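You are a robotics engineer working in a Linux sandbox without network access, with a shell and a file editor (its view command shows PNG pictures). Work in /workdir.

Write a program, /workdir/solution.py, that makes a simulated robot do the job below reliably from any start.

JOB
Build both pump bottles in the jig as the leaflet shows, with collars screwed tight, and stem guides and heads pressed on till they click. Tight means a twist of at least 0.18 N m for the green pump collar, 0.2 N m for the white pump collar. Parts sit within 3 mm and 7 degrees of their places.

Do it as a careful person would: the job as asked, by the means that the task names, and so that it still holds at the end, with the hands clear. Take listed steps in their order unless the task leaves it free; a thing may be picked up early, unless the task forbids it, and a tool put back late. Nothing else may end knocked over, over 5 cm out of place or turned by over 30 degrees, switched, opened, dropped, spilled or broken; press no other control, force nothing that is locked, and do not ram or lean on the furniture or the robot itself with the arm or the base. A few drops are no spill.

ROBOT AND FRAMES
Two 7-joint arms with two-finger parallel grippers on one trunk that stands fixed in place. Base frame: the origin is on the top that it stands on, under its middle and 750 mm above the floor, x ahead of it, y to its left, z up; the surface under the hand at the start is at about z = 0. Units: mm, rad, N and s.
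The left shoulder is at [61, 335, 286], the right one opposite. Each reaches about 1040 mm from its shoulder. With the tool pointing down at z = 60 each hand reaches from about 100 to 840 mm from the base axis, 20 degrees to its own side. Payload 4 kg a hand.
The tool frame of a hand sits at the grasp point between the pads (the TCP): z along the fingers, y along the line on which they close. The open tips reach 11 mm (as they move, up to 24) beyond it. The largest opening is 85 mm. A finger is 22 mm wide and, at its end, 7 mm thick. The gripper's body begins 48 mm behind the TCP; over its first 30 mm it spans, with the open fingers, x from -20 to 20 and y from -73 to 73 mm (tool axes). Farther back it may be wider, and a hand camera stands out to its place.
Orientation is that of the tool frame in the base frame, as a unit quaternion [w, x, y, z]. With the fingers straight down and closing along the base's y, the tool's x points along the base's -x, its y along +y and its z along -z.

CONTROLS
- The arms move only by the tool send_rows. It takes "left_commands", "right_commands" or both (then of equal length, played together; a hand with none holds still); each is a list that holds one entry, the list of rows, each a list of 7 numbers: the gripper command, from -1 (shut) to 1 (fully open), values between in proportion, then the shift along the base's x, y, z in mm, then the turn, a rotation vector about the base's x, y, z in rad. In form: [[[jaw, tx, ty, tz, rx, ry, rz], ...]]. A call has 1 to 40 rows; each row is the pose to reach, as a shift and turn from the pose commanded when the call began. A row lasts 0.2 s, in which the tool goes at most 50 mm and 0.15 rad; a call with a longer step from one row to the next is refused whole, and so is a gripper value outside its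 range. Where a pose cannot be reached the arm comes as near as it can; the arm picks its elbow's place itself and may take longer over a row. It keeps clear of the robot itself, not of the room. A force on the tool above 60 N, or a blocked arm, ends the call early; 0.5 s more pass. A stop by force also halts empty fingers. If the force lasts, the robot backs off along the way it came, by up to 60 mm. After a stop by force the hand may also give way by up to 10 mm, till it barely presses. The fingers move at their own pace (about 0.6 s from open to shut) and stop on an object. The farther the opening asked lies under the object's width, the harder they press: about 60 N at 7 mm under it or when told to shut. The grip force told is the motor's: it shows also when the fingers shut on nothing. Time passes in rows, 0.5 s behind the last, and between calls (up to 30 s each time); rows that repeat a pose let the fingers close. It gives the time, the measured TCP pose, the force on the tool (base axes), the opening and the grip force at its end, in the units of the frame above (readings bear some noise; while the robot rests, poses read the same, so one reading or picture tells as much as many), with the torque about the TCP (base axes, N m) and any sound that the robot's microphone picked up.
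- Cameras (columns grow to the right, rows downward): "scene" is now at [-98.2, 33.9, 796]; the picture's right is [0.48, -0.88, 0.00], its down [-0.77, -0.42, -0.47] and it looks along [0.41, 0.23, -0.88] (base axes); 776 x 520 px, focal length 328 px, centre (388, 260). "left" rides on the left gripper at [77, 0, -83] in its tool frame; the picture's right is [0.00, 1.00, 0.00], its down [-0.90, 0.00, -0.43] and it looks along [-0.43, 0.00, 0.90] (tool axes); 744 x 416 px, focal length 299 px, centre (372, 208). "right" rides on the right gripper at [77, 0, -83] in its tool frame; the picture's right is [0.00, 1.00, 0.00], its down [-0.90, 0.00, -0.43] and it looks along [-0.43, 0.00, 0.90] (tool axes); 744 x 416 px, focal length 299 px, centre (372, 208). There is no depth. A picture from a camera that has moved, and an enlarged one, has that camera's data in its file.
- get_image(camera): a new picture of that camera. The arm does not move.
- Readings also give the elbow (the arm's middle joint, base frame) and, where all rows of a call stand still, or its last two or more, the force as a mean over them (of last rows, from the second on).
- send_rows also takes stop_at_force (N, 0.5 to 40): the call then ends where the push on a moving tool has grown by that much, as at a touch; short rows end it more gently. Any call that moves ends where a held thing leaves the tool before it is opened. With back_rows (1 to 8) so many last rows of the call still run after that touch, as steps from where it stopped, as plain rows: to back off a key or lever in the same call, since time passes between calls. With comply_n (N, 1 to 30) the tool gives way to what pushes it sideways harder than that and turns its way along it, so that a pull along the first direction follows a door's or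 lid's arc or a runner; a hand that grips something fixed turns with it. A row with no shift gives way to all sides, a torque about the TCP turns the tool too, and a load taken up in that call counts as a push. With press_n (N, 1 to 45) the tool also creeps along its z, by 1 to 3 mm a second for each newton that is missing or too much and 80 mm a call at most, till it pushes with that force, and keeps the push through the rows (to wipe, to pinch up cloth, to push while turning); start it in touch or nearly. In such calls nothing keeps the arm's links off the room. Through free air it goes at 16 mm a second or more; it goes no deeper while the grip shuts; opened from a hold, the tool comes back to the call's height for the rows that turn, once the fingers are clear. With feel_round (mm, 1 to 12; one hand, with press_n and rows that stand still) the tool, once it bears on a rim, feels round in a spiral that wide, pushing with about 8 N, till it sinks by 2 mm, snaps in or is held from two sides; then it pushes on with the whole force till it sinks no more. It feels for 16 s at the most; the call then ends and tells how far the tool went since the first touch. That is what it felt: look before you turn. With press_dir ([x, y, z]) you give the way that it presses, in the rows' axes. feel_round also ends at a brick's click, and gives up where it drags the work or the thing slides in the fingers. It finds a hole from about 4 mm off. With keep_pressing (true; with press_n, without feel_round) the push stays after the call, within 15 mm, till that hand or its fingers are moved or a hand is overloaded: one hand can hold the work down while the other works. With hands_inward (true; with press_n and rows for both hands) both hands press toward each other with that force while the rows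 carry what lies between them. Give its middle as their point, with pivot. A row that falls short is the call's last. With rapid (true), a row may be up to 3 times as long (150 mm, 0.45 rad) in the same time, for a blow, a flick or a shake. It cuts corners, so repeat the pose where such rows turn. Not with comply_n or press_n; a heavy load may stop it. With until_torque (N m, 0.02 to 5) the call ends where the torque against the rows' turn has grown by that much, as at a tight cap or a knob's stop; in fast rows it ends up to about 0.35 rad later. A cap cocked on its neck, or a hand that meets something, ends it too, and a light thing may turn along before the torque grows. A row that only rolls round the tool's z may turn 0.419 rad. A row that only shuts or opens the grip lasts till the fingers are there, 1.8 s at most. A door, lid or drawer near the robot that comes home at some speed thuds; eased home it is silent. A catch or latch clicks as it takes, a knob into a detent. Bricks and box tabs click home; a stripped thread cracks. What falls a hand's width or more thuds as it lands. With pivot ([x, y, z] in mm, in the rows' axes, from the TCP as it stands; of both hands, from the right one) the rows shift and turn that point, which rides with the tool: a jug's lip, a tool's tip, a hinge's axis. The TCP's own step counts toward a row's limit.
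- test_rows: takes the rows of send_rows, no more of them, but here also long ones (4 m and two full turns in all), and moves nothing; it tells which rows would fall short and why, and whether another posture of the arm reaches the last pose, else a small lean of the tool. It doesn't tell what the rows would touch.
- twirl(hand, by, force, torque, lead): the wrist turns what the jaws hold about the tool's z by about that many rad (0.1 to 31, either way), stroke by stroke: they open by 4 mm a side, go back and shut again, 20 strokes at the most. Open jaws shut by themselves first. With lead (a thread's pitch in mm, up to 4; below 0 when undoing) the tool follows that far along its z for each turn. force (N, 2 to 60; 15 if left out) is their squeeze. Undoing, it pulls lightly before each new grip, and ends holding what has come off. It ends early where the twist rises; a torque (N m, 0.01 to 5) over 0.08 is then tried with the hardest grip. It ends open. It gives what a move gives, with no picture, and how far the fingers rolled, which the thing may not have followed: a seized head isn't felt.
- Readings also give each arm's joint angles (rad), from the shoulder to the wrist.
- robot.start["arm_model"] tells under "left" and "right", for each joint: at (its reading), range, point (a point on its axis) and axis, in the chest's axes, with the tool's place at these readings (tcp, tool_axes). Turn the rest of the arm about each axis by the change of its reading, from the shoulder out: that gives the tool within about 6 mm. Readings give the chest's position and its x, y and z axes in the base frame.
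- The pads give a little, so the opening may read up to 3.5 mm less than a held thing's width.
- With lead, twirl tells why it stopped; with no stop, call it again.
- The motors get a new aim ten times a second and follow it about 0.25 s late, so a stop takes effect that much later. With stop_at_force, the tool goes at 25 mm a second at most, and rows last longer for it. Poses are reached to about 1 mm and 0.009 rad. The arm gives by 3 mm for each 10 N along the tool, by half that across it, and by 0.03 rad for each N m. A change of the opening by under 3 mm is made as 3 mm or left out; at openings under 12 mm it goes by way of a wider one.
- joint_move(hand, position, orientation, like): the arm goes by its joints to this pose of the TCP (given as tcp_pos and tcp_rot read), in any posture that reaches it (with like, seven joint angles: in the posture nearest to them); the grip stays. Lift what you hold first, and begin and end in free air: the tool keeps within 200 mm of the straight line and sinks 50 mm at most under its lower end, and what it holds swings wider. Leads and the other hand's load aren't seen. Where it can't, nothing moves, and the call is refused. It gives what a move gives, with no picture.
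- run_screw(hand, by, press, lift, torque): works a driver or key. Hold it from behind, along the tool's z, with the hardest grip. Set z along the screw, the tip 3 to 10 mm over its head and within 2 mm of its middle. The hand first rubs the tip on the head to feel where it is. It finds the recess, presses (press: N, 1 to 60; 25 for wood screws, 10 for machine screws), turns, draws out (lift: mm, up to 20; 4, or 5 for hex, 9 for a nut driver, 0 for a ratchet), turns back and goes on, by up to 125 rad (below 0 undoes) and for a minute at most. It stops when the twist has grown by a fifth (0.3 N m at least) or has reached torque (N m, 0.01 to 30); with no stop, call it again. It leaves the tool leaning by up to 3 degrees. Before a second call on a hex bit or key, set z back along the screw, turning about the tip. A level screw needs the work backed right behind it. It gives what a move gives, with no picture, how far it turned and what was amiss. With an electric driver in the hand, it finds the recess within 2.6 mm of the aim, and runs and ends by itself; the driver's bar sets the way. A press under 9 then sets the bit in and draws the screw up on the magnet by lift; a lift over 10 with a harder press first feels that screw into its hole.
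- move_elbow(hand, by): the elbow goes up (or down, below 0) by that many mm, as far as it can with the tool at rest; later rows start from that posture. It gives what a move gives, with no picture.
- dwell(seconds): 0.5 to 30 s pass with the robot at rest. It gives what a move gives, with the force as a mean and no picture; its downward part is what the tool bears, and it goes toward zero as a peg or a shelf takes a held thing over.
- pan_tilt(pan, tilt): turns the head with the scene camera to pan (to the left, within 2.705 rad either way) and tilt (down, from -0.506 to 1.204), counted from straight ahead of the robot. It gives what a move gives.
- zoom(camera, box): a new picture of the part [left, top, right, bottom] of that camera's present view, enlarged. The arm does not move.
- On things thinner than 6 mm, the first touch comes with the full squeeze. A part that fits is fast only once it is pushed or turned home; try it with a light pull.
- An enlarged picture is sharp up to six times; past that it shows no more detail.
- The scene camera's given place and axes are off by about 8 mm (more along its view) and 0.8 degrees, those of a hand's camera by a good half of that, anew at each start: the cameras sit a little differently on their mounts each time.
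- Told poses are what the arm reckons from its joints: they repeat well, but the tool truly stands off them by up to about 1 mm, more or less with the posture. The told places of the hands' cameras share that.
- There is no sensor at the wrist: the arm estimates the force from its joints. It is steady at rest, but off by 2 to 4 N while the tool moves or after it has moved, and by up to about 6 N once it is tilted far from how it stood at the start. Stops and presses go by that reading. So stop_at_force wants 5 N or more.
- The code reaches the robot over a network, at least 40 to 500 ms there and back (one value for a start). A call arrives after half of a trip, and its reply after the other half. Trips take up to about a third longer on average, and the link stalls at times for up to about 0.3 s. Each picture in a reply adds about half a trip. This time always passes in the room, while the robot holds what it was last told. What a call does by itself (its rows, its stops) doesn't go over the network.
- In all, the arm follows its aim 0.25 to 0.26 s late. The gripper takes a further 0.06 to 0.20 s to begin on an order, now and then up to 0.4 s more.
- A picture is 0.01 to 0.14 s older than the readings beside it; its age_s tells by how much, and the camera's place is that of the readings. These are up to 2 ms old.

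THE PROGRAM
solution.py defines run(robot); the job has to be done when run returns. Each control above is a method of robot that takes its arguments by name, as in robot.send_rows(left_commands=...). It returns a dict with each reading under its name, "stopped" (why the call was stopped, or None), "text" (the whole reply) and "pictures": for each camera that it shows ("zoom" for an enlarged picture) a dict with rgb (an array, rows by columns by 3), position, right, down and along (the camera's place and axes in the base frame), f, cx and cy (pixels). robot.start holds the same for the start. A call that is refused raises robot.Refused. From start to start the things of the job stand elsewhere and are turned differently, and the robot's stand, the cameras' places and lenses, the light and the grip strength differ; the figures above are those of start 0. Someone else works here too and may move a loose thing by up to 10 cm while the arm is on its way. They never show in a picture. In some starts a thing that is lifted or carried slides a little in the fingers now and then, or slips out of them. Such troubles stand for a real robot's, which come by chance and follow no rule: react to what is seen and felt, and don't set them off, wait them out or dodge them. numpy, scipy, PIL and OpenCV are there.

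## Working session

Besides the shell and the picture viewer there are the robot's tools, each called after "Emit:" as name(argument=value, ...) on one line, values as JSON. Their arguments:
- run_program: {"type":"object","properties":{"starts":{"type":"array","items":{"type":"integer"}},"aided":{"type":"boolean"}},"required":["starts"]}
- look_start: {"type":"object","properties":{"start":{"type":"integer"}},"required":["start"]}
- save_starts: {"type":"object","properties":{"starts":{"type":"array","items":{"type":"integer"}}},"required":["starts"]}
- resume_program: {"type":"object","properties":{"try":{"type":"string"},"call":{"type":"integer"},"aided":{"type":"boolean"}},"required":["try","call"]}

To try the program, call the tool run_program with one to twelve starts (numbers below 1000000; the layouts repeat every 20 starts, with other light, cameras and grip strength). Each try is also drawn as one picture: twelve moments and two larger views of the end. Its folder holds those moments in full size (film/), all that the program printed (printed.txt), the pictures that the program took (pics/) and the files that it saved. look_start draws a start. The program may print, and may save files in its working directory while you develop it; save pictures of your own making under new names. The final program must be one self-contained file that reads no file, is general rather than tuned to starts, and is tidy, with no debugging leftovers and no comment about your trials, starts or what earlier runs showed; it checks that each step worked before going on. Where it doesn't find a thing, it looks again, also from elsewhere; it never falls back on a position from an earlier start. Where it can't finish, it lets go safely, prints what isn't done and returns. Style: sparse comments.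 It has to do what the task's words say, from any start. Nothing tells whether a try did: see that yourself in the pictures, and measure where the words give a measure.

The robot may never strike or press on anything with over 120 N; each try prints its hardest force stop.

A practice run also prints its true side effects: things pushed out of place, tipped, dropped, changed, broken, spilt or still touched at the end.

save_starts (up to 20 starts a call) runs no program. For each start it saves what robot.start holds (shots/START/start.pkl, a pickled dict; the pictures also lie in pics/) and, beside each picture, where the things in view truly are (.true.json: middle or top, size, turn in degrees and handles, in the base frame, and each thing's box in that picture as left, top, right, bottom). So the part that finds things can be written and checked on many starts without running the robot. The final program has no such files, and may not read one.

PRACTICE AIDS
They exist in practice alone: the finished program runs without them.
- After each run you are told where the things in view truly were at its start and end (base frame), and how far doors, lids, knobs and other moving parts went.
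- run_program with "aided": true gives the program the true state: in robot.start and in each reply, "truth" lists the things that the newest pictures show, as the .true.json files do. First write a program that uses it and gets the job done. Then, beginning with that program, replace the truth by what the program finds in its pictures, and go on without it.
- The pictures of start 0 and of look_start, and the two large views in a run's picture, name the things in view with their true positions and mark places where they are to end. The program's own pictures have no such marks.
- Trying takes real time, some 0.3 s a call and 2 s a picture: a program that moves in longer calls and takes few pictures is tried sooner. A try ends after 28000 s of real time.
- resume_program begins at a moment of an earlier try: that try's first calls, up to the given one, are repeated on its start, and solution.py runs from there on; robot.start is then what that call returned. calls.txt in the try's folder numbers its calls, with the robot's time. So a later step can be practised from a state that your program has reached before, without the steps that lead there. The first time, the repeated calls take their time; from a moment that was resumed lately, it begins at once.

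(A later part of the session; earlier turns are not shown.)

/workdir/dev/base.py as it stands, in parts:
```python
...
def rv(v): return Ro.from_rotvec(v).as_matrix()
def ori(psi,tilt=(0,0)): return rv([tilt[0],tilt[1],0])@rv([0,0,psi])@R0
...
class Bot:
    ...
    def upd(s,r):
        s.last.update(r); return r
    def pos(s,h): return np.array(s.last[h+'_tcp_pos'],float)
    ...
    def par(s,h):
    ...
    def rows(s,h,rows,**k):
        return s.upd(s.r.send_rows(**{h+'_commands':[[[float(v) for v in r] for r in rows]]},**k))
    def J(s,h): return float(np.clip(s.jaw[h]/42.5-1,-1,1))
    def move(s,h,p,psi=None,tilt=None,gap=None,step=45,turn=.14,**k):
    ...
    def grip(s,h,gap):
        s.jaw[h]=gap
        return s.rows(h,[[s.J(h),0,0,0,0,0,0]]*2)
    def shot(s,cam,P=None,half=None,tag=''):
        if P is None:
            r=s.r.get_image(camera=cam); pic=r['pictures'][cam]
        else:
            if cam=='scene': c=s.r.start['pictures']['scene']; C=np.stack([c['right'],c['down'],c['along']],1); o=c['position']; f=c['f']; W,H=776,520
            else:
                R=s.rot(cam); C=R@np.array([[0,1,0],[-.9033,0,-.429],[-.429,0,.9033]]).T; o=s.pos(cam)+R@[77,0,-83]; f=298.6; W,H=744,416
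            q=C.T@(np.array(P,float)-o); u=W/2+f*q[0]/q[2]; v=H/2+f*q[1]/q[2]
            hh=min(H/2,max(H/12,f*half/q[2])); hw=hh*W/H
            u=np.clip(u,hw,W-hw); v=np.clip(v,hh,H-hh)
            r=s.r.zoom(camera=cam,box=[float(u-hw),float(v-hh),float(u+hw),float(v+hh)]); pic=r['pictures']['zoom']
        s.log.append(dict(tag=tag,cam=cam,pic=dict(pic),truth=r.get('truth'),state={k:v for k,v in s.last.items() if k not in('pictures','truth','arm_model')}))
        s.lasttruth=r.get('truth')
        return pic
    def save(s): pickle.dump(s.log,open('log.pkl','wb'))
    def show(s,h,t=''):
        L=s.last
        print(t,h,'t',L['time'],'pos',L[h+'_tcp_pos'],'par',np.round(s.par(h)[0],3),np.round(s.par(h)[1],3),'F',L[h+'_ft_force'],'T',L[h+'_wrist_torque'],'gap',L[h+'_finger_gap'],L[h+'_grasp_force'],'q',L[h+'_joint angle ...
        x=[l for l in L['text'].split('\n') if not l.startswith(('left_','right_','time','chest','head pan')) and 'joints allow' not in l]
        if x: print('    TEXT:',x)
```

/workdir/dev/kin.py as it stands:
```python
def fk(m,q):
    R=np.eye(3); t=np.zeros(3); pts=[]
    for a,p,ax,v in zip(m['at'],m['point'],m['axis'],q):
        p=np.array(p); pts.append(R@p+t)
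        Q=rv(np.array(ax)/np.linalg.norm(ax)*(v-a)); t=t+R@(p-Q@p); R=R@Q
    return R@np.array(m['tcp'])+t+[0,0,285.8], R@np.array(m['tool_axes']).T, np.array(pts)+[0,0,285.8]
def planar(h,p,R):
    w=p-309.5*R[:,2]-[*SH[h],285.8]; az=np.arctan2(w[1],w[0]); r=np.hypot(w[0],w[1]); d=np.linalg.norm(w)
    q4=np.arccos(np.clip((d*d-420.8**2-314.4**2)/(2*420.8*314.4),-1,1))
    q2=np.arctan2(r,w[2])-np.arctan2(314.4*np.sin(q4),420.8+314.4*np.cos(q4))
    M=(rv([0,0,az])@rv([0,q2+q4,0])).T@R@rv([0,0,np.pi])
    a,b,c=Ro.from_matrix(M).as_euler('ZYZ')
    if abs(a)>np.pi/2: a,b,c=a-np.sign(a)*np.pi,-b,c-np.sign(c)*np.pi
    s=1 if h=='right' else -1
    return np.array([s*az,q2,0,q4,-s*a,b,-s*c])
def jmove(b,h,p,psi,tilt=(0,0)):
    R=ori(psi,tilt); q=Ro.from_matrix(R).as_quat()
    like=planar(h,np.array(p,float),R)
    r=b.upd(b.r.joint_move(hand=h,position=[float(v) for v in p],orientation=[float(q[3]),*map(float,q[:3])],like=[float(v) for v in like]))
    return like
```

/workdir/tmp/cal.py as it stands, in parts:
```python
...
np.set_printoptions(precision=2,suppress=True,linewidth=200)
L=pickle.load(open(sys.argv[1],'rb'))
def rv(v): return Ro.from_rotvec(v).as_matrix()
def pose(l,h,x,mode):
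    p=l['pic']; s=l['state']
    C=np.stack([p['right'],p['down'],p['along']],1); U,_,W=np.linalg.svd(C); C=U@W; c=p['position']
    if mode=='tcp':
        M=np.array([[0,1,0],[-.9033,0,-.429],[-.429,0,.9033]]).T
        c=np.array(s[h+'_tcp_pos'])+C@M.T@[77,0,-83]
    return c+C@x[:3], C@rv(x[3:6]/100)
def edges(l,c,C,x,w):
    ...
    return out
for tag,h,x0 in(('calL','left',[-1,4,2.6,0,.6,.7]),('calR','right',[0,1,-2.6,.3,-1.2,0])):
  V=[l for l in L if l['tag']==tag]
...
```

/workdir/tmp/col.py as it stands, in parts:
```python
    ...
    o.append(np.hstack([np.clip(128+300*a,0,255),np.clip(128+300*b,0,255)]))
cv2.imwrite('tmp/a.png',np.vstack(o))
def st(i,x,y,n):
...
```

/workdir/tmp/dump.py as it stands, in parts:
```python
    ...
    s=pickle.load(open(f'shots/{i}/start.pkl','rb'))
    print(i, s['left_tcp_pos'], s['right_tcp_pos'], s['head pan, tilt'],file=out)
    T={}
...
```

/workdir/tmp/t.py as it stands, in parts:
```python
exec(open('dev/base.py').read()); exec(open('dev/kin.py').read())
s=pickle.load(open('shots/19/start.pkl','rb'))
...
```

View /workdir/tmp/c.png

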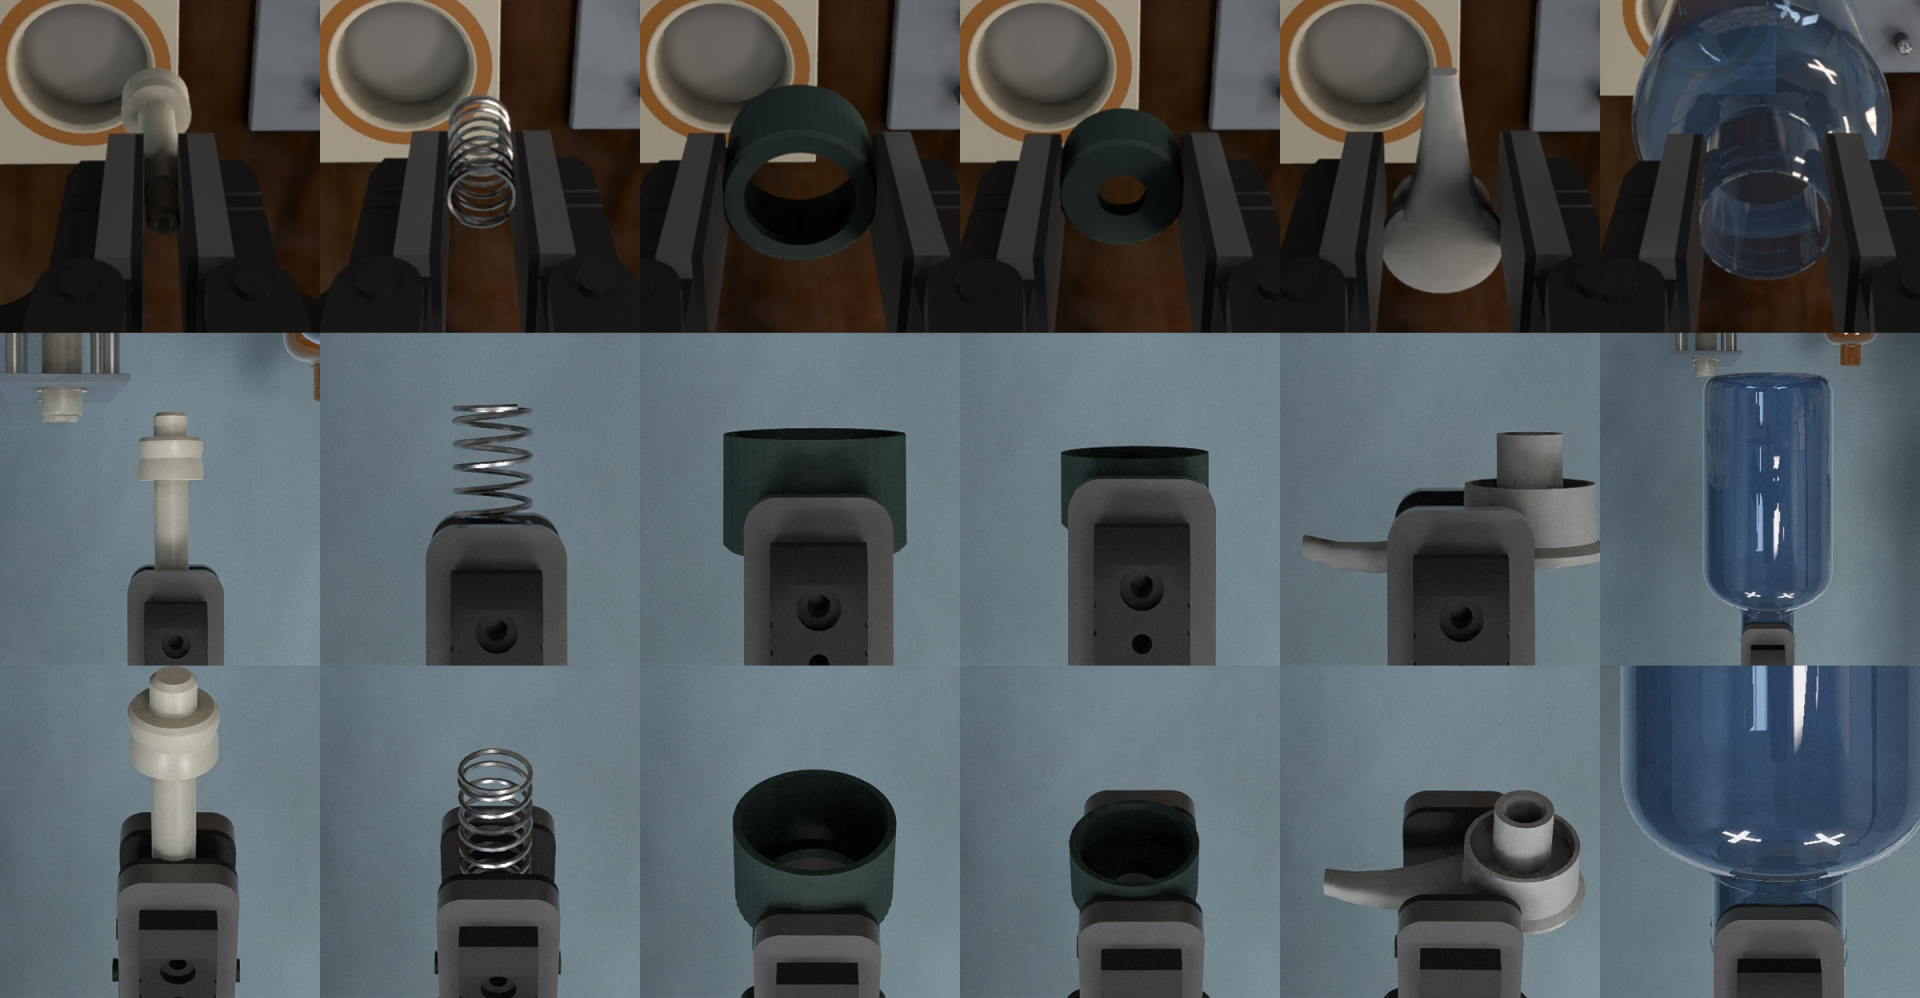

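```bash
cd /workdir; cat > tmp/prof.py <<'E'
exec(open('dev/base.py').read())
L=pickle.load(open('runs/004_start19/log.pkl','rb'))+pickle.load(open('runs/005_start19/log.pkl','rb'))
x=np.array([0.24,1.24,-5.09,0.16,-1.43,0.35])
out=[]
for l in L:
    if not l['tag'].endswith('side'): continue
    p=l['pic']; C=np.stack([p['right'],p['down'],p['along']],1); c=p['position']+C@x[:3]; C=C@rv(x[3:]/100)
    T=np.array(l['state']['left_tcp_pos'])
    big=l['tag'][:3] in('cha','bot') and p['f']<900
    sc=.2 if big else .08
    zs=-np.arange(750)*sc+(0 if big else -5); xs=(np.arange(320)-160)*sc*(1 if big else 1.25)
    if l['tag'][:4]=='head': xs=(np.arange(640)-320)*.1
    X,Z=np.meshgrid(xs,zs)
    q=(T+np.stack([X,0*X,Z],-1)-c)@C; u=q[...,0]/q[...,2]*p['f']+p['cx']-.5; v=q[...,1]/q[...,2]*p['f']+p['cy']-.5
    im=cv2.remap(p['rgb'],u.astype('f4'),v.astype('f4'),cv2.INTER_CUBIC)
    g=np.log(cv2.GaussianBlur(im.astype('f4'),(0,0),1)+8); b=g[...,2]-g[...,1]; a=g[...,0]-g[...,1]
    m=(b<0.01) if l['tag'][:3]!='bot' else (b>.13)
    print(l['tag'],'eye rel',c-T)
    s=''; last=None
    for i in range(0,750,2):
        w=np.where(m[i])[0]
        if len(w)<3: cur=(0,0)
        else: cur=((xs[w[-1]]-xs[w[0]]+xs[1]-xs[0])/2,(xs[w[-1]]+xs[w[0]])/2)
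        if last is None or abs(cur[0]-last[0])>.25: s+=' %.1f:%.1f'%(zs[i],cur[0]); last=cur
    if l['tag'][:3] in('cha','pis','bot'): print(s)
    im=im[:,:,::-1].copy()
    im=cv2.convertScaleAbs(im,alpha=1.5)
    for i in range(1,750):
        st=10 if big else 2
        if int(zs[i]//st)!=int(zs[i-1]//st):
            cv2.line(im,(0,i),(12,i),(0,255,255),1); cv2.putText(im,'%d'%round(-zs[i]),(14,i+4),0,.35,(0,255,255))
    out.append(im)
cv2.imwrite('tmp/a.png',np.hstack([out[i] for i in (0,2,3,6,7)]))
E
python3 tmp/prof.py
```

```text
chamber_side eye rel [  -1.05 -243.   -117.48]
 0.0:10.4 -0.4:11.4 -0.8:9.8 -1.2:11.3 -2.4:10.4 -2.8:10.7 -3.2:10.0 -3.6:10.3 -4.0:11.4 -4.8:11.1 -5.6:10.1 -6.8:9.7 -7.6:10.5 -8.0:11.0 -8.8:10.4 -9.2:11.2 -9.6:11.6 -10.8:11.3 -11.2:10.6 -12.0:10.9 -12.8:10.1 -13.2:10.9 -13.6:10.6 -14.0:10.3 -14.4:9.8 -15.2:10.1 -16.0:9.8 -16.4:10.3 -17.6:10.7 -19.2:11.0 -19.6:10.7 -20.8:11.2 -21.2:11.6 -21.6:11.9 -22.8:12.3 -25.2:11.8 -26.4:11.3 -26.8:10.8 -27.2:10.3 -27.6:10.0 -68.0:9.6 -68.8:9.2 -69.2:8.8 -70.0:8.4 -70.8:7.9 -71.2:7.6 -72.0:7.2 -72.4:6.8 -72.8:6.5 -73.2:6.2 -73.6:5.9 -74.4:5.6 -74.8:5.3 -75.6:4.9 -76.4:4.6 -78.0:4.3 -81.6:4.0 -82.0:3.4 -82.8:3.0 -128.4:15.9 -128.8:16.4 -132.0:16.7 -134.0:17.1 -134.4:16.8 -134.8:14.7 -135.2:3.2 -138.4:2.7 -138.8:2.3 -139.2:1.3 -139.6:0.0 -140.8:8.8 -142.8:9.1 -144.4:31.5
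chamber_side eye rel [  -1.05 -243.   -117.48]
 -5.0:11.6 -6.0:10.7 -6.1:11.2 -6.3:11.6 -7.9:11.3 -8.2:11.6 -10.0:11.3 -10.1:10.9 -10.3:11.6 -12.0:10.9 -12.4:11.4 -13.6:10.9 -14.0:10.6 -14.6:10.1 -15.1:9.8 -15.2:8.6 -15.4:9.6 -15.6:9.9 -15.7:10.8 -15.9:10.2 -16.0:9.7 -16.2:10.6 -16.4:9.7 -16.7:10.2 -17.2:11.0 -20.8:11.4 -21.3:11.7 -21.8:12.0 -23.6:12.3 -25.5:12.0 -26.0:11.7 -26.4:11.3 -26.8:10.9 -27.1:10.5 -27.4:10.1 -62.8:16.0
piston_side eye rel [   0.08 -233.9   -47.98]
 -5.0:11.3 -6.6:10.4 -6.8:11.1 -7.6:11.4 -8.4:10.8 -8.5:11.2 -10.1:10.0 -10.3:10.6 -10.4:11.4 -10.9:11.1 -12.0:9.6 -12.2:11.2 -12.8:9.6 -13.0:10.5 -13.2:11.1 -13.3:10.8 -13.5:11.2 -14.4:10.8 -15.1:11.1 -16.0:10.7 -16.2:11.0 -17.0:10.3 -17.2:11.2 -17.6:10.1 -17.8:11.2 -18.3:10.4 -18.6:10.8 -19.1:10.0 -20.0:10.4 -20.2:10.8 -20.5:10.4 -20.7:9.4 -20.8:9.9 -21.2:9.5 -21.5:9.2 -21.6:8.9 -22.0:8.4 -22.3:7.7 -22.6:7.4 -22.8:4.2 -23.4:6.8 -23.6:4.9 -23.7:7.0 -24.0:4.5 -24.4:4.0 -45.0:7.3 -45.2:7.8 -49.5:7.5 -51.9:7.8 -54.8:7.5 -55.1:7.2 -55.2:6.9 -55.4:6.2 -55.6:4.6 -55.7:4.0 -60.7:3.7 -61.0:3.3 -61.3:2.8 -61.5:2.1 -61.6:0.0
spring_side eye rel [  -1.12 -234.6   -47.58]
collar_side eye rel [  -0.62 -234.6   -46.88]
guide_side eye rel [  -1.22 -234.2   -46.88]
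head_side eye rel [  -0.72 -234.2   -47.88]
bottle_side eye rel [   0.68 -233.6  -117.38]
 0.0:0.0 -15.6:0.5 -16.0:11.7 -20.0:11.3 -21.6:10.8 -22.4:11.4 -23.2:10.2 -23.6:10.7 -24.0:9.2 -24.4:11.3 -24.8:12.7 -25.2:13.7 -25.6:14.8 -26.0:15.3 -26.4:16.6 -26.8:17.4 -27.2:18.3 -27.6:19.0 -28.0:19.6 -28.4:20.1 -28.8:20.8 -29.2:21.4 -29.6:22.2 -30.0:22.5 -30.4:22.9 -30.8:23.2 -31.2:23.9 -31.6:24.2 -32.0:24.5 -32.4:24.8 -32.8:25.1 -33.2:25.5 -33.6:25.8 -34.4:26.1 -35.2:26.4 -35.6:26.7 -36.8:27.0 -37.6:27.3 -38.4:27.6 -49.6:28.0 -51.6:28.3 -52.8:27.9 -53.2:28.2 -54.4:27.7 -54.8:28.1 -68.4:28.4 -70.8:28.1 -73.2:28.4 -76.0:28.1 -78.8:28.4 -81.2:28.1 -85.2:27.7 -89.2:28.0 -122.0:28.3 -123.2:28.0 -123.6:27.7 -125.2:27.4 -126.0:27.1 -126.4:26.7 -127.2:26.2 -127.6:25.7 -128.0:24.9 -128.4:24.0 -128.8:22.9 -129.2:19.9 -129.6:18.8 -130.0:12.3 -130.4:0.7 -130.8:0.0
bottle_side eye rel [   0.68 -233.6  -117.38]
 -5.0:0.0 -14.0:0.6 -14.4:0.0 -15.1:0.3 -15.6:0.6 -15.9:11.6 -16.2:11.1 -16.5:11.4 -21.6:11.1 -22.3:11.4 -22.6:11.7 -22.9:12.2 -23.4:12.6 -23.6:10.9 -23.7:9.1 -23.9:9.6 -24.0:10.2 -24.2:10.8 -24.4:11.1 -24.5:11.7 -24.7:12.2 -24.8:12.9 -25.0:13.3 -25.2:13.8 -25.3:14.2 -25.5:14.7 -25.6:15.1 -26.0:15.4 -26.3:15.9 -62.1:15.4 -62.3:0.0
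```

View /workdir/tmp/a.png

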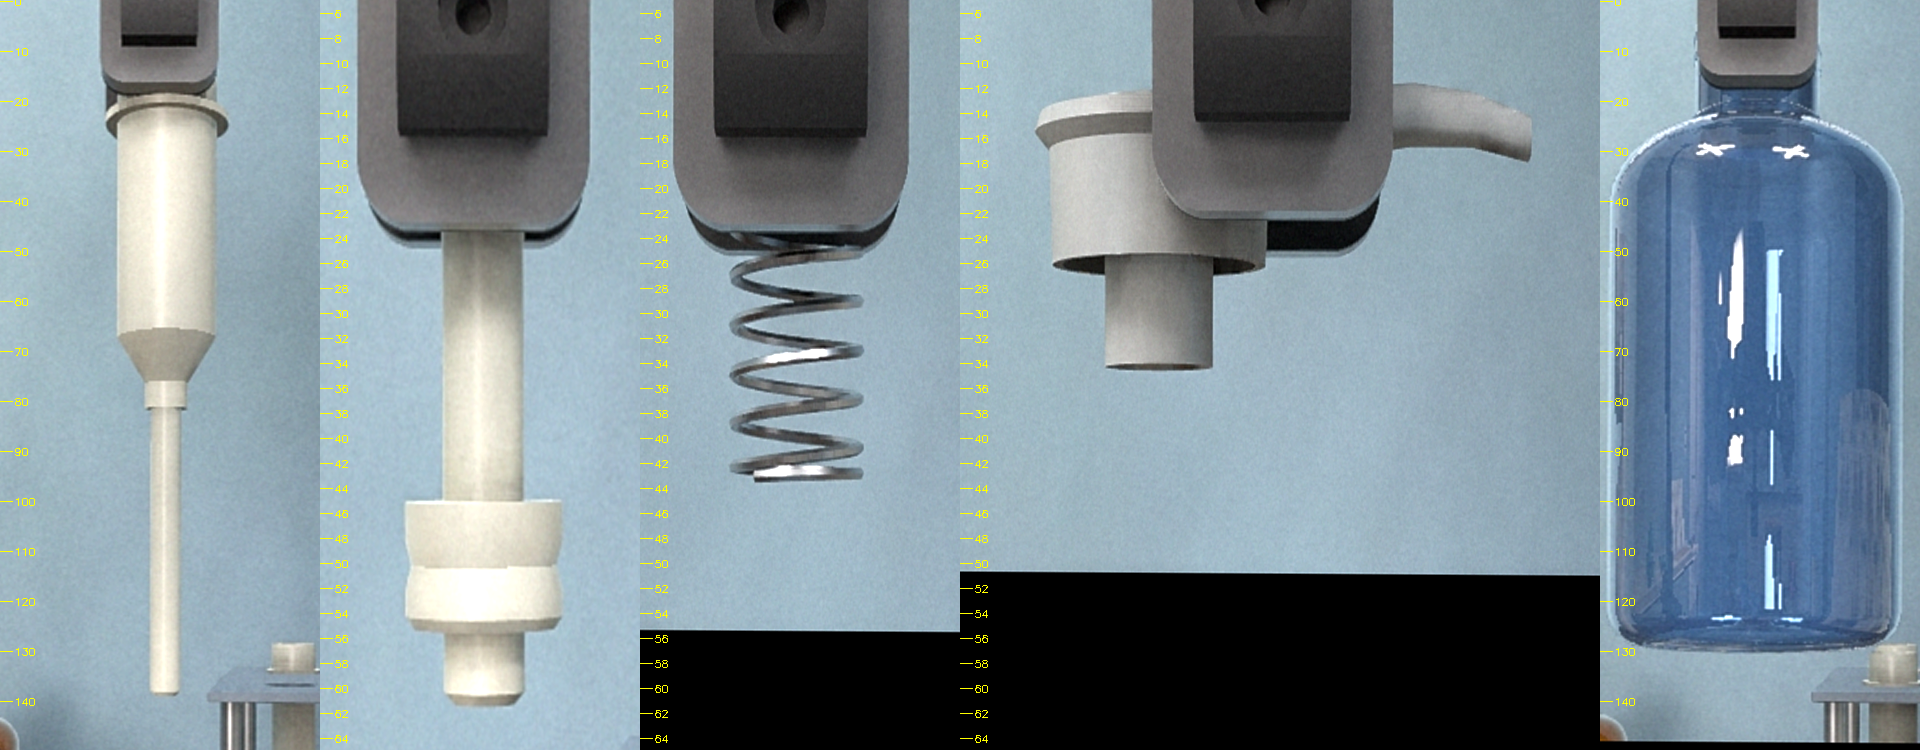

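```bash
cd /workdir
cat > dev/e3.py <<'E'
import sys,io
def run(robot):
    so=sys.stdout; sys.stdout=open('out.txt','w')
    b=Bot(robot)
    try: go(b)
    finally:
        b.save(); sys.stdout.close(); sys.stdout=so
def go(b):
    h='left'; J=np.array([278,250,32.]); P=np.array([278,250,200.])
    jmove(b,h,P,-3.14)
    def rec(t):
        b.shot(h,J,70,t)
    rec('start')
    for t,d in [('zero',(0,0,0)),('zero',(0,0,0)),('x.3',(.3,0,0)),('x.3',(.3,0,0)),('x.3',(.3,0,0)),('x-.3',(-.3,0,0)),('x-.3',(-.3,0,0)),('y.5',(0,.5,0)),('y.5',(0,.5,0)),('y-.5',(0,-.5,0)),('y-.5',(0,-.5,0)),('z-5',(0,0,-5)),('z-5',(0,0,-5)),('z-20',(0,0,-20)),('z-5',(0,0,-5)),('z+5',(0,0,5)),('z+30',(0,0,30)),('z-30',(0,0,-30)),('x30',(30,0,0)),('x-30',(-30,0,0)),('y30',(0,30,0)),('y-30',(0,-30,0)),('z-2',(0,0,-2)),('z-2',(0,0,-2))]:
        b.rows(h,[[1,*d,0,0,0]]); rec(t+' '+str(d))
    b.rows(h,[[1,0,0,-10,0,0,0]],stop_at_force=10); rec('slow (0,0,-10)')
    b.upd(b.r.dwell(seconds=2)); rec('dwell (0,0,0)')
E
cat dev/base.py dev/kin.py dev/e3.py > solution.py
cat > tmp/t.py <<'E'
import sys,glob
src=open('tmp/cal.py').read().split("for tag,h,x0")[0].replace('sys.argv[1]',repr(sorted(glob.glob('runs/*'))[-1]+'/log.pkl')); exec(src)
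x=np.array([-1.26,4.46,-0.55,-0.1,0.68,0.67,277.66,296.9,277.43,202.9,31.9,39.9,0]); cmd=np.zeros(3); first=None
M=np.array([[0,1,0],[-.9033,0,-.429],[-.429,0,.9033]]).T
for l in L:
    c,C=pose(l,'left',x,'cam'); rp=edges(l,c,C,x,2.5); p=l['pic']
    def res(y):
        o=[]
        for k in range(2):
            n=(rp[k]-[p['cx'],p['cy']])/p['f']; d=np.c_[n,np.ones(len(n))]@C.T; cc=c+y
            X=cc+d*((x[10]-cc[2])/d[:,2])[:,None]; o.append(np.linalg.norm(X[:,:2]-x[6+2*k:8+2*k],axis=1)-x[11])
        return np.concatenate(o)
    y=least_squares(res,np.zeros(3),loss='soft_l1',f_scale=.2).x
    if '(' in l['tag']: cmd=cmd+eval(l['tag'][l['tag'].index('('):])
    c0,C0=pose(l,'left',0*x,'cam'); R=C0@M.T; t=c0-R@[76.8,0,-83]; tcp=np.array(l['state']['left_tcp_pos'])
    P=np.array([278,250,200.])+cmd
    print('%-20s'%l['tag'],'tcp-cmd',tcp-P,'camtcp-cmd',t-P,'vis-cam',y,'tilt',R[:2,2]*1000,l['state']['left_ft_force'])
E
```

```text
(no output)
```

Emit:
run_program(starts=[19], aided=true)

```text
start 19: the program ran to its end; ended at 48 s after 54 calls; force stops 0; side effects: none; picture: runs/006_start19/film.png
truly, at the start (base frame, mm): empty blue bottle middle [238.0, 424.0, 67.0], turned -7.0 degrees; pump chamber middle [390.0, 478.0, 78.0], turned -7.0 degrees; valve ball middle [252.0, 85.0, 17.0], turned 0.0 degrees; pump spring middle [325.0, -14.0, 15.0], turned 59.0 degrees; pump piston middle [337.0, 127.0, 27.0], turned 39.0 degrees; empty brown bottle middle [234.0, 508.0, 67.0], turned -25.0 degrees; pump chamber middle [382.0, 408.0, 78.0], turned -7.0 degrees; valve ball middle [252.0, 25.0, 17.0], turned 0.0 degrees; pump spring middle [279.0, 69.0, 21.0], turned -128.0 degrees; pump piston middle [322.0, 58.0, 33.0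], turned 148.0 degrees; green pump collar middle [372.0, 25.0, 15.0], turned 0.0 degrees; green stem guide middle [412.0, 85.0, 12.0], turned 0.0 degrees; green spout head middle [452.0, 37.0, 23.0], turned -90.0 degrees; white pump collar middle [372.0, 85.0, 15.0], turned 0.0 degrees; white stem guide middle [448.0, -23.0, 6.0], turned 114.0 degrees; white spout head middle [452.0, 97.0, 23.0], turned -90.0 degrees
truly, at the end (base frame, mm): empty blue bottle middle [238.0, 424.0, 67.0], turned -7.0 degrees; pump chamber middle [390.0, 478.0, 78.0], turned -7.0 degrees; valve ball middle [252.0, 85.0, 17.0], turned 0.0 degrees; pump spring middle [325.0, -14.0, 15.0], turned 59.0 degrees; pump piston middle [337.0, 127.0, 27.0], turned 39.0 degrees; empty brown bottle middle [234.0, 508.0, 67.0], turned -25.0 degrees; pump chamber middle [382.0, 408.0, 78.0], turned -7.0 degrees; valve ball middle [252.0, 25.0, 17.0], turned 0.0 degrees; pump spring middle [279.0, 69.0, 21.0], turned -128.0 degrees; pump piston middle [322.0, 58.0, 33.0], turned 148.0 degrees; green pump collar middle [372.0, 25.0, 15.0], turned 0.0 degrees; green stem guide middle [412.0, 85.0, 12.0], turned 0.0 degrees; green spout head middle [452.0, 37.0, 23.0], turned -90.0 degrees; white pump collar middle [372.0, 85.0, 15.0], turned 0.0 degrees; white stem guide middle [448.0, -23.0, 6.0], turned 114.0 degrees; white spout head middle [452.0, 97.0, 23.0], turned -90.0 degrees
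```

```bash
cd /workdir; python3 tmp/t.py
```

```text
start                tcp-cmd [-0.3  0.   0. ] camtcp-cmd [-0.9   0.13  0.  ] vis-cam [-0.22 -0.3   0.48] tilt [1.25 0.01] [0.3, 0.2, -0.1]
zero (0, 0, 0)       tcp-cmd [-0.2  0.1 -0.1] camtcp-cmd [-0.7   0.11  0.  ] vis-cam [-0.29 -0.24  0.47] tilt [1.25 0.01] [0.3, 0.3, -0.1]
zero (0, 0, 0)       tcp-cmd [-0.2  0.1 -0.1] camtcp-cmd [-0.8   0.12  0.01] vis-cam [-0.19 -0.25  0.47] tilt [1.21 0.06] [0.4, 0.2, -0.2]
x.3 (0.3, 0, 0)      tcp-cmd [-0.4  0.1 -0.1] camtcp-cmd [-1.11  0.22  0.01] vis-cam [-0.2  -0.33  0.46] tilt [1.12 0.06] [0.3, 0.3, -0.1]
x.3 (0.3, 0, 0)      tcp-cmd [-0.8  0.1 -0.1] camtcp-cmd [-1.4   0.12  0.01] vis-cam [-0.19 -0.25  0.45] tilt [1.16 0.06] [0.4, 0.3, -0.1]
x.3 (0.3, 0, 0)      tcp-cmd [-0.1  0.6  0.1] camtcp-cmd [-0.82  0.63 -0.17] vis-cam [-0.13 -0.38  0.59] tilt [0.89 0.2 ] [0.4, 0.3, 0.1]
x-.3 (-0.3, 0, 0)    tcp-cmd [0.1 0.6 0.1] camtcp-cmd [-0.61  0.53 -0.09] vis-cam [-0.04 -0.3   0.53] tilt [1.12 0.13] [0.4, 0.4, 0.1]
x-.3 (-0.3, 0, 0)    tcp-cmd [-0.4  0.2 -0.2] camtcp-cmd [-1.32  0.13  0.12] vis-cam [-0.   -0.29  0.29] tilt [0.98 0.03] [0.8, 0.3, -0.3]
y.5 (0, 0.5, 0)      tcp-cmd [-0.3 -0.3 -0.2] camtcp-cmd [-1.34 -0.28  0.04] vis-cam [ 0.07 -0.37  0.35] tilt [0.76 0.1 ] [0.7, 0.4, -0.3]
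y.5 (0, 0.5, 0)      tcp-cmd [-0.6  0.1 -0.1] camtcp-cmd [-1.22  0.45 -0.18] vis-cam [-0.13 -0.58  0.56] tilt [0.98 0.5 ] [1.1, 0.5, 0.2]
y-.5 (0, -0.5, 0)    tcp-cmd [-0.1 -0.4 -0.3] camtcp-cmd [-0.81 -0.26 -0.29] vis-cam [-0.16 -0.34  0.63] tilt [1.12 0.45] [0.7, 0.7, 0.3]
y-.5 (0, -0.5, 0)    tcp-cmd [-0.1  0.2 -0.3] camtcp-cmd [-0.79  0.33 -0.3 ] vis-cam [-0.2  -0.43  0.68] tilt [1.3  0.41] [0.7, 0.8, 0.4]
z-5 (0, 0, -5)       tcp-cmd [ 0.1  0.1 -0.4] camtcp-cmd [-0.53  0.14 -0.46] vis-cam [-0.15 -0.27  0.54] tilt [0.8  0.32] [0.3, 0.7, 0.4]
z-5 (0, 0, -5)       tcp-cmd [0.2 0.  0.7] camtcp-cmd [-0.3  -0.01 -0.29] vis-cam [ 0.19 -0.33  1.22] tilt [ 1.16 -0.11] [0.5, 0.7, 0.7]
z-20 (0, 0, -20)     tcp-cmd [-0.2  0.  -0.2] camtcp-cmd [-0.92  0.03 -0.27] vis-cam [ 0.01 -0.13  0.57] tilt [0.89 0.36] [-0.4, 0.3, 0.4]
z-5 (0, 0, -5)       tcp-cmd [ 0.2 -0.1  0.3] camtcp-cmd [-0.62 -0.05  0.23] vis-cam [-0.06 -0.29  0.47] tilt [0.89 0.69] [-0.6, 1.3, 0.7]
z+5 (0, 0, 5)        tcp-cmd [ 0.2 -0.2 -0.4] camtcp-cmd [-0.68 -0.28 -0.41] vis-cam [ 0.08 -0.14  0.61] tilt [1.43 0.41] [0.2, 0.6, -0.4]
z+30 (0, 0, 30)      tcp-cmd [-0.4 -0.1  0.3] camtcp-cmd [-1.09 -0.02 -0.1 ] vis-cam [ 0.07 -0.3   0.59] tilt [ 1.34 -0.09] [0.1, -0.3, -1.0]
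z-30 (0, 0, -30)     tcp-cmd [-0.8  0.3  0.2] camtcp-cmd [-1.48  0.07 -0.42] vis-cam [ 0.31 -0.33  0.37] tilt [0.22 0.69] [0.5, -0.4, -1.0]
x30 (30, 0, 0)       tcp-cmd [0.6 0.2 0.3] camtcp-cmd [-0.29 -0.04 -0.02] vis-cam [ 0.26 -0.34  0.93] tilt [-2.33  0.1 ] [-0.5, -0.9, -0.4]
x-30 (-30, 0, 0)     tcp-cmd [-0.1  0.3  0.2] camtcp-cmd [-1.16  0.47  0.26] vis-cam [-0.07 -0.32  0.43] tilt [-0.72 -0.08] [1.4, -1.0, 0.1]
y30 (0, 30, 0)       tcp-cmd [0.1 0.3 0.3] camtcp-cmd [-0.68  0.06 -0.12] vis-cam [ 0.13 -0.39  0.9 ] tilt [-1.   -0.56] [0.3, -2.0, -0.3]
y-30 (0, -30, 0)     tcp-cmd [-0.6  0.1  0. ] camtcp-cmd [-1.34  0.43 -0.07] vis-cam [ 0.1  -0.37  0.45] tilt [-1.75  0.65] [-0.8, -0.1, -0.4]
z-2 (0, 0, -2)       tcp-cmd [ 0.  -0.5 -0.2] camtcp-cmd [-0.84 -0.36 -0.07] vis-cam [ 0.08 -0.3   0.5 ] tilt [-1.66 -0.04] [-0.7, -0.2, 0.4]
z-2 (0, 0, -2)       tcp-cmd [ 0.  -0.3 -0.1] camtcp-cmd [-0.72 -0.43 -0.09] vis-cam [-0.1  -0.24  0.53] tilt [-1.43  0.11] [-0.4, -0.2, 0.6]
slow (0,0,-10)       tcp-cmd [ 0.2 -0.3 -0.1] camtcp-cmd [-0.44 -0.22 -0.07] vis-cam [-0.28 -0.2   0.51] tilt [-1.66  0.29] [-0.5, 0.0, 0.2]
dwell (0,0,0)        tcp-cmd [ 0.3 -0.4  0.2] camtcp-cmd [-0.4  -0.24 -0.01] vis-cam [-0.16 -0.17  0.56] tilt [-1.23  0.1 ] [-0.4, 0.1, 0.2]
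```

```bash
cd /workdir; cat >> dev/kin.py <<'E'
class Arm:
    def __init__(s,b,h):
        s.b=b; s.h=h; s.sync()
    def sync(s):
        s.p=s.b.pos(s.h); s.psi,s.t=s.b.par(s.h)
    def jm(s,p,psi,t=(0,0)):
        jmove(s.b,s.h,p,psi,t); s.p=np.array(p,float); s.psi=psi; s.t=np.array(t,float)
    def mv(s,p,psi=None,t=None,step=45,turn=.14,hold=0,**k):
        p=np.array(p,float); psi=s.psi if psi is None else psi; t=s.t if t is None else np.array(t,float)
        ang=np.hypot(psi-s.psi,np.linalg.norm(t-s.t)); n=max(1,int(np.ceil(max(np.linalg.norm(p-s.p)/step,ang/turn))))
        Rs=ori(s.psi,s.t)
        rows=[[s.b.J(s.h),*((p-s.p)*i/n),*Ro.from_matrix(ori(s.psi+(psi-s.psi)*i/n,s.t+(t-s.t)*i/n)@Rs.T).as_rotvec()] for i in range(1,n+1)]
        r=s.b.rows(s.h,rows+[rows[-1]]*hold,**k)
        s.p=p; s.psi=psi; s.t=t
        if r['stopped'] or 'press_n' in k: s.sync()
        return r
    def z(s,z,**k): return s.mv([s.p[0],s.p[1],z],**k)
import sys
def run(robot):
    so=sys.stdout; sys.stdout=open('out.txt','w')
    b=Bot(robot)
    try: go(b)
    finally:
        b.save(); sys.stdout.close(); sys.stdout=so
def tell(b,names):
    for t in b.lasttruth or []:
        if any(n in t['name'] for n in names) and abs(t['centre'][0]-278)<40 and t['centre'][1]>170: print('     ',t['name'],t['centre'],t.get('yaw'),t.get('tilt'),t.get('foot_top_z'),{k:v for k,v in t.items() if k not in('name','centre','yaw','tilt','foot_top_z','size','box')})
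E
cat > dev/e4.py <<'E'
def go(b):
    h='left'; A=Arm(b,h); S=np.array([277.8,297.])
    b.move('right',[420,-160,300],-.5,(0,0))
    def pick(name,P,zt,gap,psi,up):
        A.jm([*P,zt+100],psi); b.grip(h,gap); A.z(zt+24); b.grip(h,0); b.show(h,name+' grip'); A.z(up)
    def put(name,z1,z2,gap,f=8,off=(0,0),psi=-3.14):
        A.jm([*(S+off),z1+15],psi); A.z(z1); b.shot(h,[*S,137],30,name+'_pre')
        A.z(z2,step=5,stop_at_force=f); b.show(h,name+' in')
    def rel(name,gap):
        b.grip(h,gap); b.show(h,name+' rel'); A.z(A.p[2]+60); b.shot(h,[*S,140],35,name+'_post'); b.shot('scene',[*S,100],100,'sc'); tell(b,[''])
    pick('bottle',(238,424),112,45,-3.14,190); put('bottle',175,122,45); rel('bottle',45)
    pick('chamber',(382,408.3),132,36,-1.7,300); put('chamber',280,145,36); rel('chamber',36)
    pick('ball',(252,85),15,22,-3.14,190); b.shot(h,A.p-[0,0,22],20,'ballhand'); put('ball',172,163,22); rel('ball',16)
    pick('spring',(279,69),26,26,-3.14,200); put('spring',188,163,26); rel('spring',22)
    pick('piston',(322,58),42,24,-3.14,220); put('piston',202,163,24,6); rel('piston',20)
    pick('collar',(372,25),14,42,-3.14,230); put('collar',215,130,42,8)
    b.shot(h,[*S,130],35,'collar_on'); tell(b,[''])
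E
cat dev/base.py dev/kin.py dev/e4.py > solution.py
```

```text
(no output)
```

Emit:
run_program(starts=[19], aided=true)

```text
start 19: the program ran to its end; ended at 126 s after 77 calls; force stops 0; side effects: green pump collar is still touched; picture: runs/007_start19/film.png
truly, at the start (base frame, mm): empty blue bottle middle [238.0, 424.0, 67.0], turned -7.0 degrees; pump chamber middle [390.0, 478.0, 78.0], turned -7.0 degrees; valve ball middle [252.0, 85.0, 17.0], turned 0.0 degrees; pump spring middle [325.0, -14.0, 15.0], turned 59.0 degrees; pump piston middle [337.0, 127.0, 27.0], turned 39.0 degrees; empty brown bottle middle [234.0, 508.0, 67.0], turned -25.0 degrees; pump chamber middle [382.0, 408.0, 78.0], turned -7.0 degrees; valve ball middle [252.0, 25.0, 17.0], turned 0.0 degrees; pump spring middle [279.0, 69.0, 21.0], turned -128.0 degrees; pump piston middle [322.0, 58.0, 33.0], turned 148.0 degrees; green pump collar middle [372.0, 25.0, 15.0], turned 0.0 degrees; green stem guide middle [412.0, 85.0, 12.0], turned 0.0 degrees; green spout head middle [452.0, 37.0, 23.0], turned -90.0 degrees; white pump collar middle [372.0, 85.0, 15.0], turned 0.0 degrees; white stem guide middle [448.0, -23.0, 6.0], turned 114.0 degrees; white spout head middle [452.0, 97.0, 23.0], turned -90.0 degrees
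truly, at the end (base frame, mm): empty blue bottle middle [278.0, 297.0, 69.0], turned -8.0 degrees; pump chamber middle [390.0, 478.0, 78.0], turned -7.0 degrees; pump spring middle [325.0, -14.0, 15.0], turned 59.0 degrees; pump piston middle [337.0, 127.0, 27.0], turned 39.0 degrees; empty brown bottle middle [234.0, 507.0, 67.0], turned -25.0 degrees; pump chamber middle [279.0, 296.0, 79.0], turned -99.0 degrees; pump piston middle [279.0, 297.0, 140.0], turned 145.0 degrees; green pump collar middle [278.0, 297.0, 130.0], turned 0.0 degrees; green stem guide middle [412.0, 85.0, 12.0], turned 0.0 degrees; green spout head middle [452.0, 37.0, 23.0], turned -90.0 degrees; white pump collar middle [372.0, 85.0, 15.0], turned 0.0 degrees; white stem guide middle [448.0, -23.0, 6.0], turned 114.0 degrees; white spout head middle [452.0, 97.0, 23.0], turned -90.0 degrees; pump jig middle [278.0, 250.0, 16.0], turned -90.0 degrees; chamber board middle [311.0, 453.0, 64.0], turned -97.0 degrees; dust cap middle [395.0, -248.0, 112.0], turned 40.0 degrees
```

```bash
cd /workdir; R=$(ls -d runs/* | tail -1); sed -e 's/ par .*\] F/ F/' -e 's/ q \[.*\] stop/ stop/' $R/out.txt | grep -v -E "brown|jig|board"| cut -c1-250; tail -1 $R/calls.txt; cat > tmp/mont.py <<'E'
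import pickle,cv2,numpy as np,sys,glob,re
R=sorted(glob.glob('runs/*'))[-1] if len(sys.argv)<3 else sys.argv[2]
L=pickle.load(open(R+'/log.pkl','rb'))
a=[]
for l in L:
    if re.search(sys.argv[1],l['tag']):
        im=l['pic']['rgb'][:,:,::-1]; H,W=im.shape[:2]; im=cv2.resize(im[:,(W-H)//2:(W+H)//2],(320,320),interpolation=cv2.INTER_AREA); im=cv2.convertScaleAbs(im,alpha=1.3); cv2.putText(im,l['tag'],(4,16),0,.5,(0,255,255)); a.append(im)
n=min(5,len(a))
while len(a)%n: a.append(0*a[0])
cv2.imwrite('tmp/a.png',np.vstack([np.hstack(a[i:i+n]) for i in range(0,len(a),n)]))
E
python3 tmp/mont.py '_|hand'
```

```text
bottle grip left t 16.4 pos [237.9, 423.9, 136.3] F [-0.6, -0.8, -0.9] T [0.06, -0.07, 0.08] gap 24.0 56.5 stop None
bottle in left t 24.6 pos [277.7, 296.6, 138.2] F [0.3, -0.4, -0.6] T [0.08, 0.14, 0.15] gap 24.0 56.6 stop stopped in row 10 (left hand): the force on the tool changed by as much as was asked; the commanded pose now lies on the row's line, as far al
    TEXT: ["stopped in row 10 (left hand): the force on the tool changed by as much as was asked; the commanded pose now lies on the row's line, as far along as the tool got"]
bottle rel left t 26.0 pos [277.7, 296.7, 138.2] F [0.1, -0.4, -0.8] T [0.08, 0.14, 0.15] gap 44.8 0.0 stop None
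      empty blue bottle [277.0, 297.0, 69.0] -8.0 0 [8.0, 130.0] {}
chamber grip left t 36.3 pos [381.3, 408.5, 156.5] F [-0.1, -0.8, 0.2] T [0.14, 0.11, 0.13] gap 19.6 56.8 stop None
chamber in left t 47.9 pos [278.4, 296.7, 197.7] F [-0.7, -0.1, 0.5] T [0.05, 0.0, 0.08] gap 19.6 57.2 stop stopped in row 19 (left hand): the force on the tool changed by as much as was asked; the commanded pose now lies on the row's line, as far al
    TEXT: ["stopped in row 19 (left hand): the force on the tool changed by as much as was asked; the commanded pose now lies on the row's line, as far along as the tool got"]
chamber rel left t 49.3 pos [278.3, 296.8, 197.7] F [-0.5, -0.2, -1.1] T [0.03, 0.02, 0.09] gap 36.4 0.1 stop None
      empty blue bottle [278.0, 297.0, 69.0] -8.0 0 [8.0, 130.0] {}
      pump chamber [278.0, 297.0, 80.0] -100.0 0 [17.0, 143.0] {}
ball grip left t 58.9 pos [252.2, 85.2, 38.9] F [0.5, -0.1, -0.4] T [0.02, 0.13, 0.08] gap 8.8 56.2 stop None
ball in left t 67.1 pos [278.3, 296.9, 167.0] F [0.4, -0.3, 0.7] T [-0.11, 0.08, 0.0] gap 8.8 56.8 stop stopped in row 2 (left hand): the force on the tool changed by as much as was asked; the commanded pose now lies on the row's line, as far along a
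    TEXT: ["stopped in row 2 (left hand): the force on the tool changed by as much as was asked; the commanded pose now lies on the row's line, as far along as the tool got"]
ball rel left t 68.5 pos [278.2, 297.0, 167.0] F [0.4, -0.2, 0.1] T [-0.11, 0.13, -0.04] gap 15.9 0.1 stop None
      empty blue bottle [278.0, 297.0, 69.0] -8.0 0 [8.0, 130.0] {}
      valve ball [278.0, 296.0, 89.0] 1.0 24 [83.0, 95.0] {}
      pump chamber [278.0, 296.0, 80.0] -100.0 0 [17.0, 143.0] {}
spring grip left t 77.8 pos [279.4, 69.0, 50.0] F [-0.1, -0.4, 0.4] T [-0.03, 0.0, 0.16] gap 13.6 56.7 stop None
spring in left t 86.2 pos [278.2, 297.2, 166.9] F [-0.2, -0.8, 0.7] T [0.12, -0.03, 0.12] gap 13.6 56.8 stop stopped in row 5 (left hand): the force on the tool changed by as much as was asked; the commanded pose now lies on the row's line, as far al
    TEXT: ["stopped in row 5 (left hand): the force on the tool changed by as much as was asked; the commanded pose now lies on the row's line, as far along as the tool got"]
spring rel left t 87.6 pos [278.1, 297.2, 166.8] F [-0.2, -0.6, -0.5] T [0.11, -0.03, 0.13] gap 22.4 0.0 stop None
      empty blue bottle [278.0, 297.0, 69.0] -8.0 0 [8.0, 130.0] {}
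      valve ball [278.0, 297.0, 89.0] 26.0 23 [82.0, 95.0] {}
      pump chamber [278.0, 297.0, 80.0] -101.0 0 [17.0, 143.0] {}
      pump spring [278.0, 296.0, 105.0] -139.0 0 [90.0, 120.0] {}
piston grip left t 96.6 pos [321.8, 58.3, 65.9] F [0.3, -0.3, -1.3] T [0.12, 0.05, 0.12] gap 8.0 56.9 stop None
piston in left t 105.0 pos [278.7, 296.9, 173.3] F [-1.0, -1.0, 0.4] T [0.14, -0.15, 0.06] gap 8.0 56.7 stop stopped in row 8 (left hand): the force on the tool changed by as much as was asked; the commanded pose now lies on the row's line, as far al
    TEXT: ["stopped in row 8 (left hand): the force on the tool changed by as much as was asked; the commanded pose now lies on the row's line, as far along as the tool got"]
piston rel left t 106.4 pos [277.7, 296.7, 173.2] F [-1.2, -1.0, -1.1] T [0.17, -0.16, 0.04] gap 20.4 0.0 stop None
      empty blue bottle [278.0, 297.0, 69.0] -8.0 0 [8.0, 130.0] {}
      valve ball [278.0, 297.0, 89.0] 26.0 23 [82.0, 95.0] {}
      pump chamber [278.0, 297.0, 80.0] -101.0 0 [17.0, 143.0] {}
      pump spring [279.0, 296.0, 105.0] -139.0 0 [90.0, 120.0] {}
      pump piston [278.0, 297.0, 141.0] 147.0 0 [114.0, 168.0] {}
collar grip left t 115.5 pos [371.9, 25.3, 37.8] F [-1.0, -0.6, -0.3] T [0.12, -0.06, 0.14] gap 29.1 56.6 stop None
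collar in left t 125.5 pos [277.9, 297.0, 152.6] F [0.7, -0.6, -0.1] T [0.11, 0.28, 0.1] gap 29.1 56.2 stop stopped in row 14 (left hand): the force on the tool changed by as much as was asked; the commanded pose now lies on the row's line, as far al
    TEXT: ["stopped in row 14 (left hand): the force on the tool changed by as much as was asked; the commanded pose now lies on the row's line, as far along as the tool got"]
      empty blue bottle [278.0, 297.0, 69.0] -8.0 0 [8.0, 130.0] {}
      valve ball [279.0, 296.0, 89.0] 26.0 20 [82.0, 95.0] {}
      pump chamber [279.0, 296.0, 79.0] -99.0 0 [16.0, 142.0] {}
      pump spring [280.0, 296.0, 104.0] -139.0 0 [89.0, 119.0] {}
      pump piston [279.0, 297.0, 140.0] 145.0 0 [113.0, 167.0] {}
      green pump collar [278.0, 297.0, 130.0] 0.0 0 [121.0, 140.0] {}
77 125.8 s zoom
```

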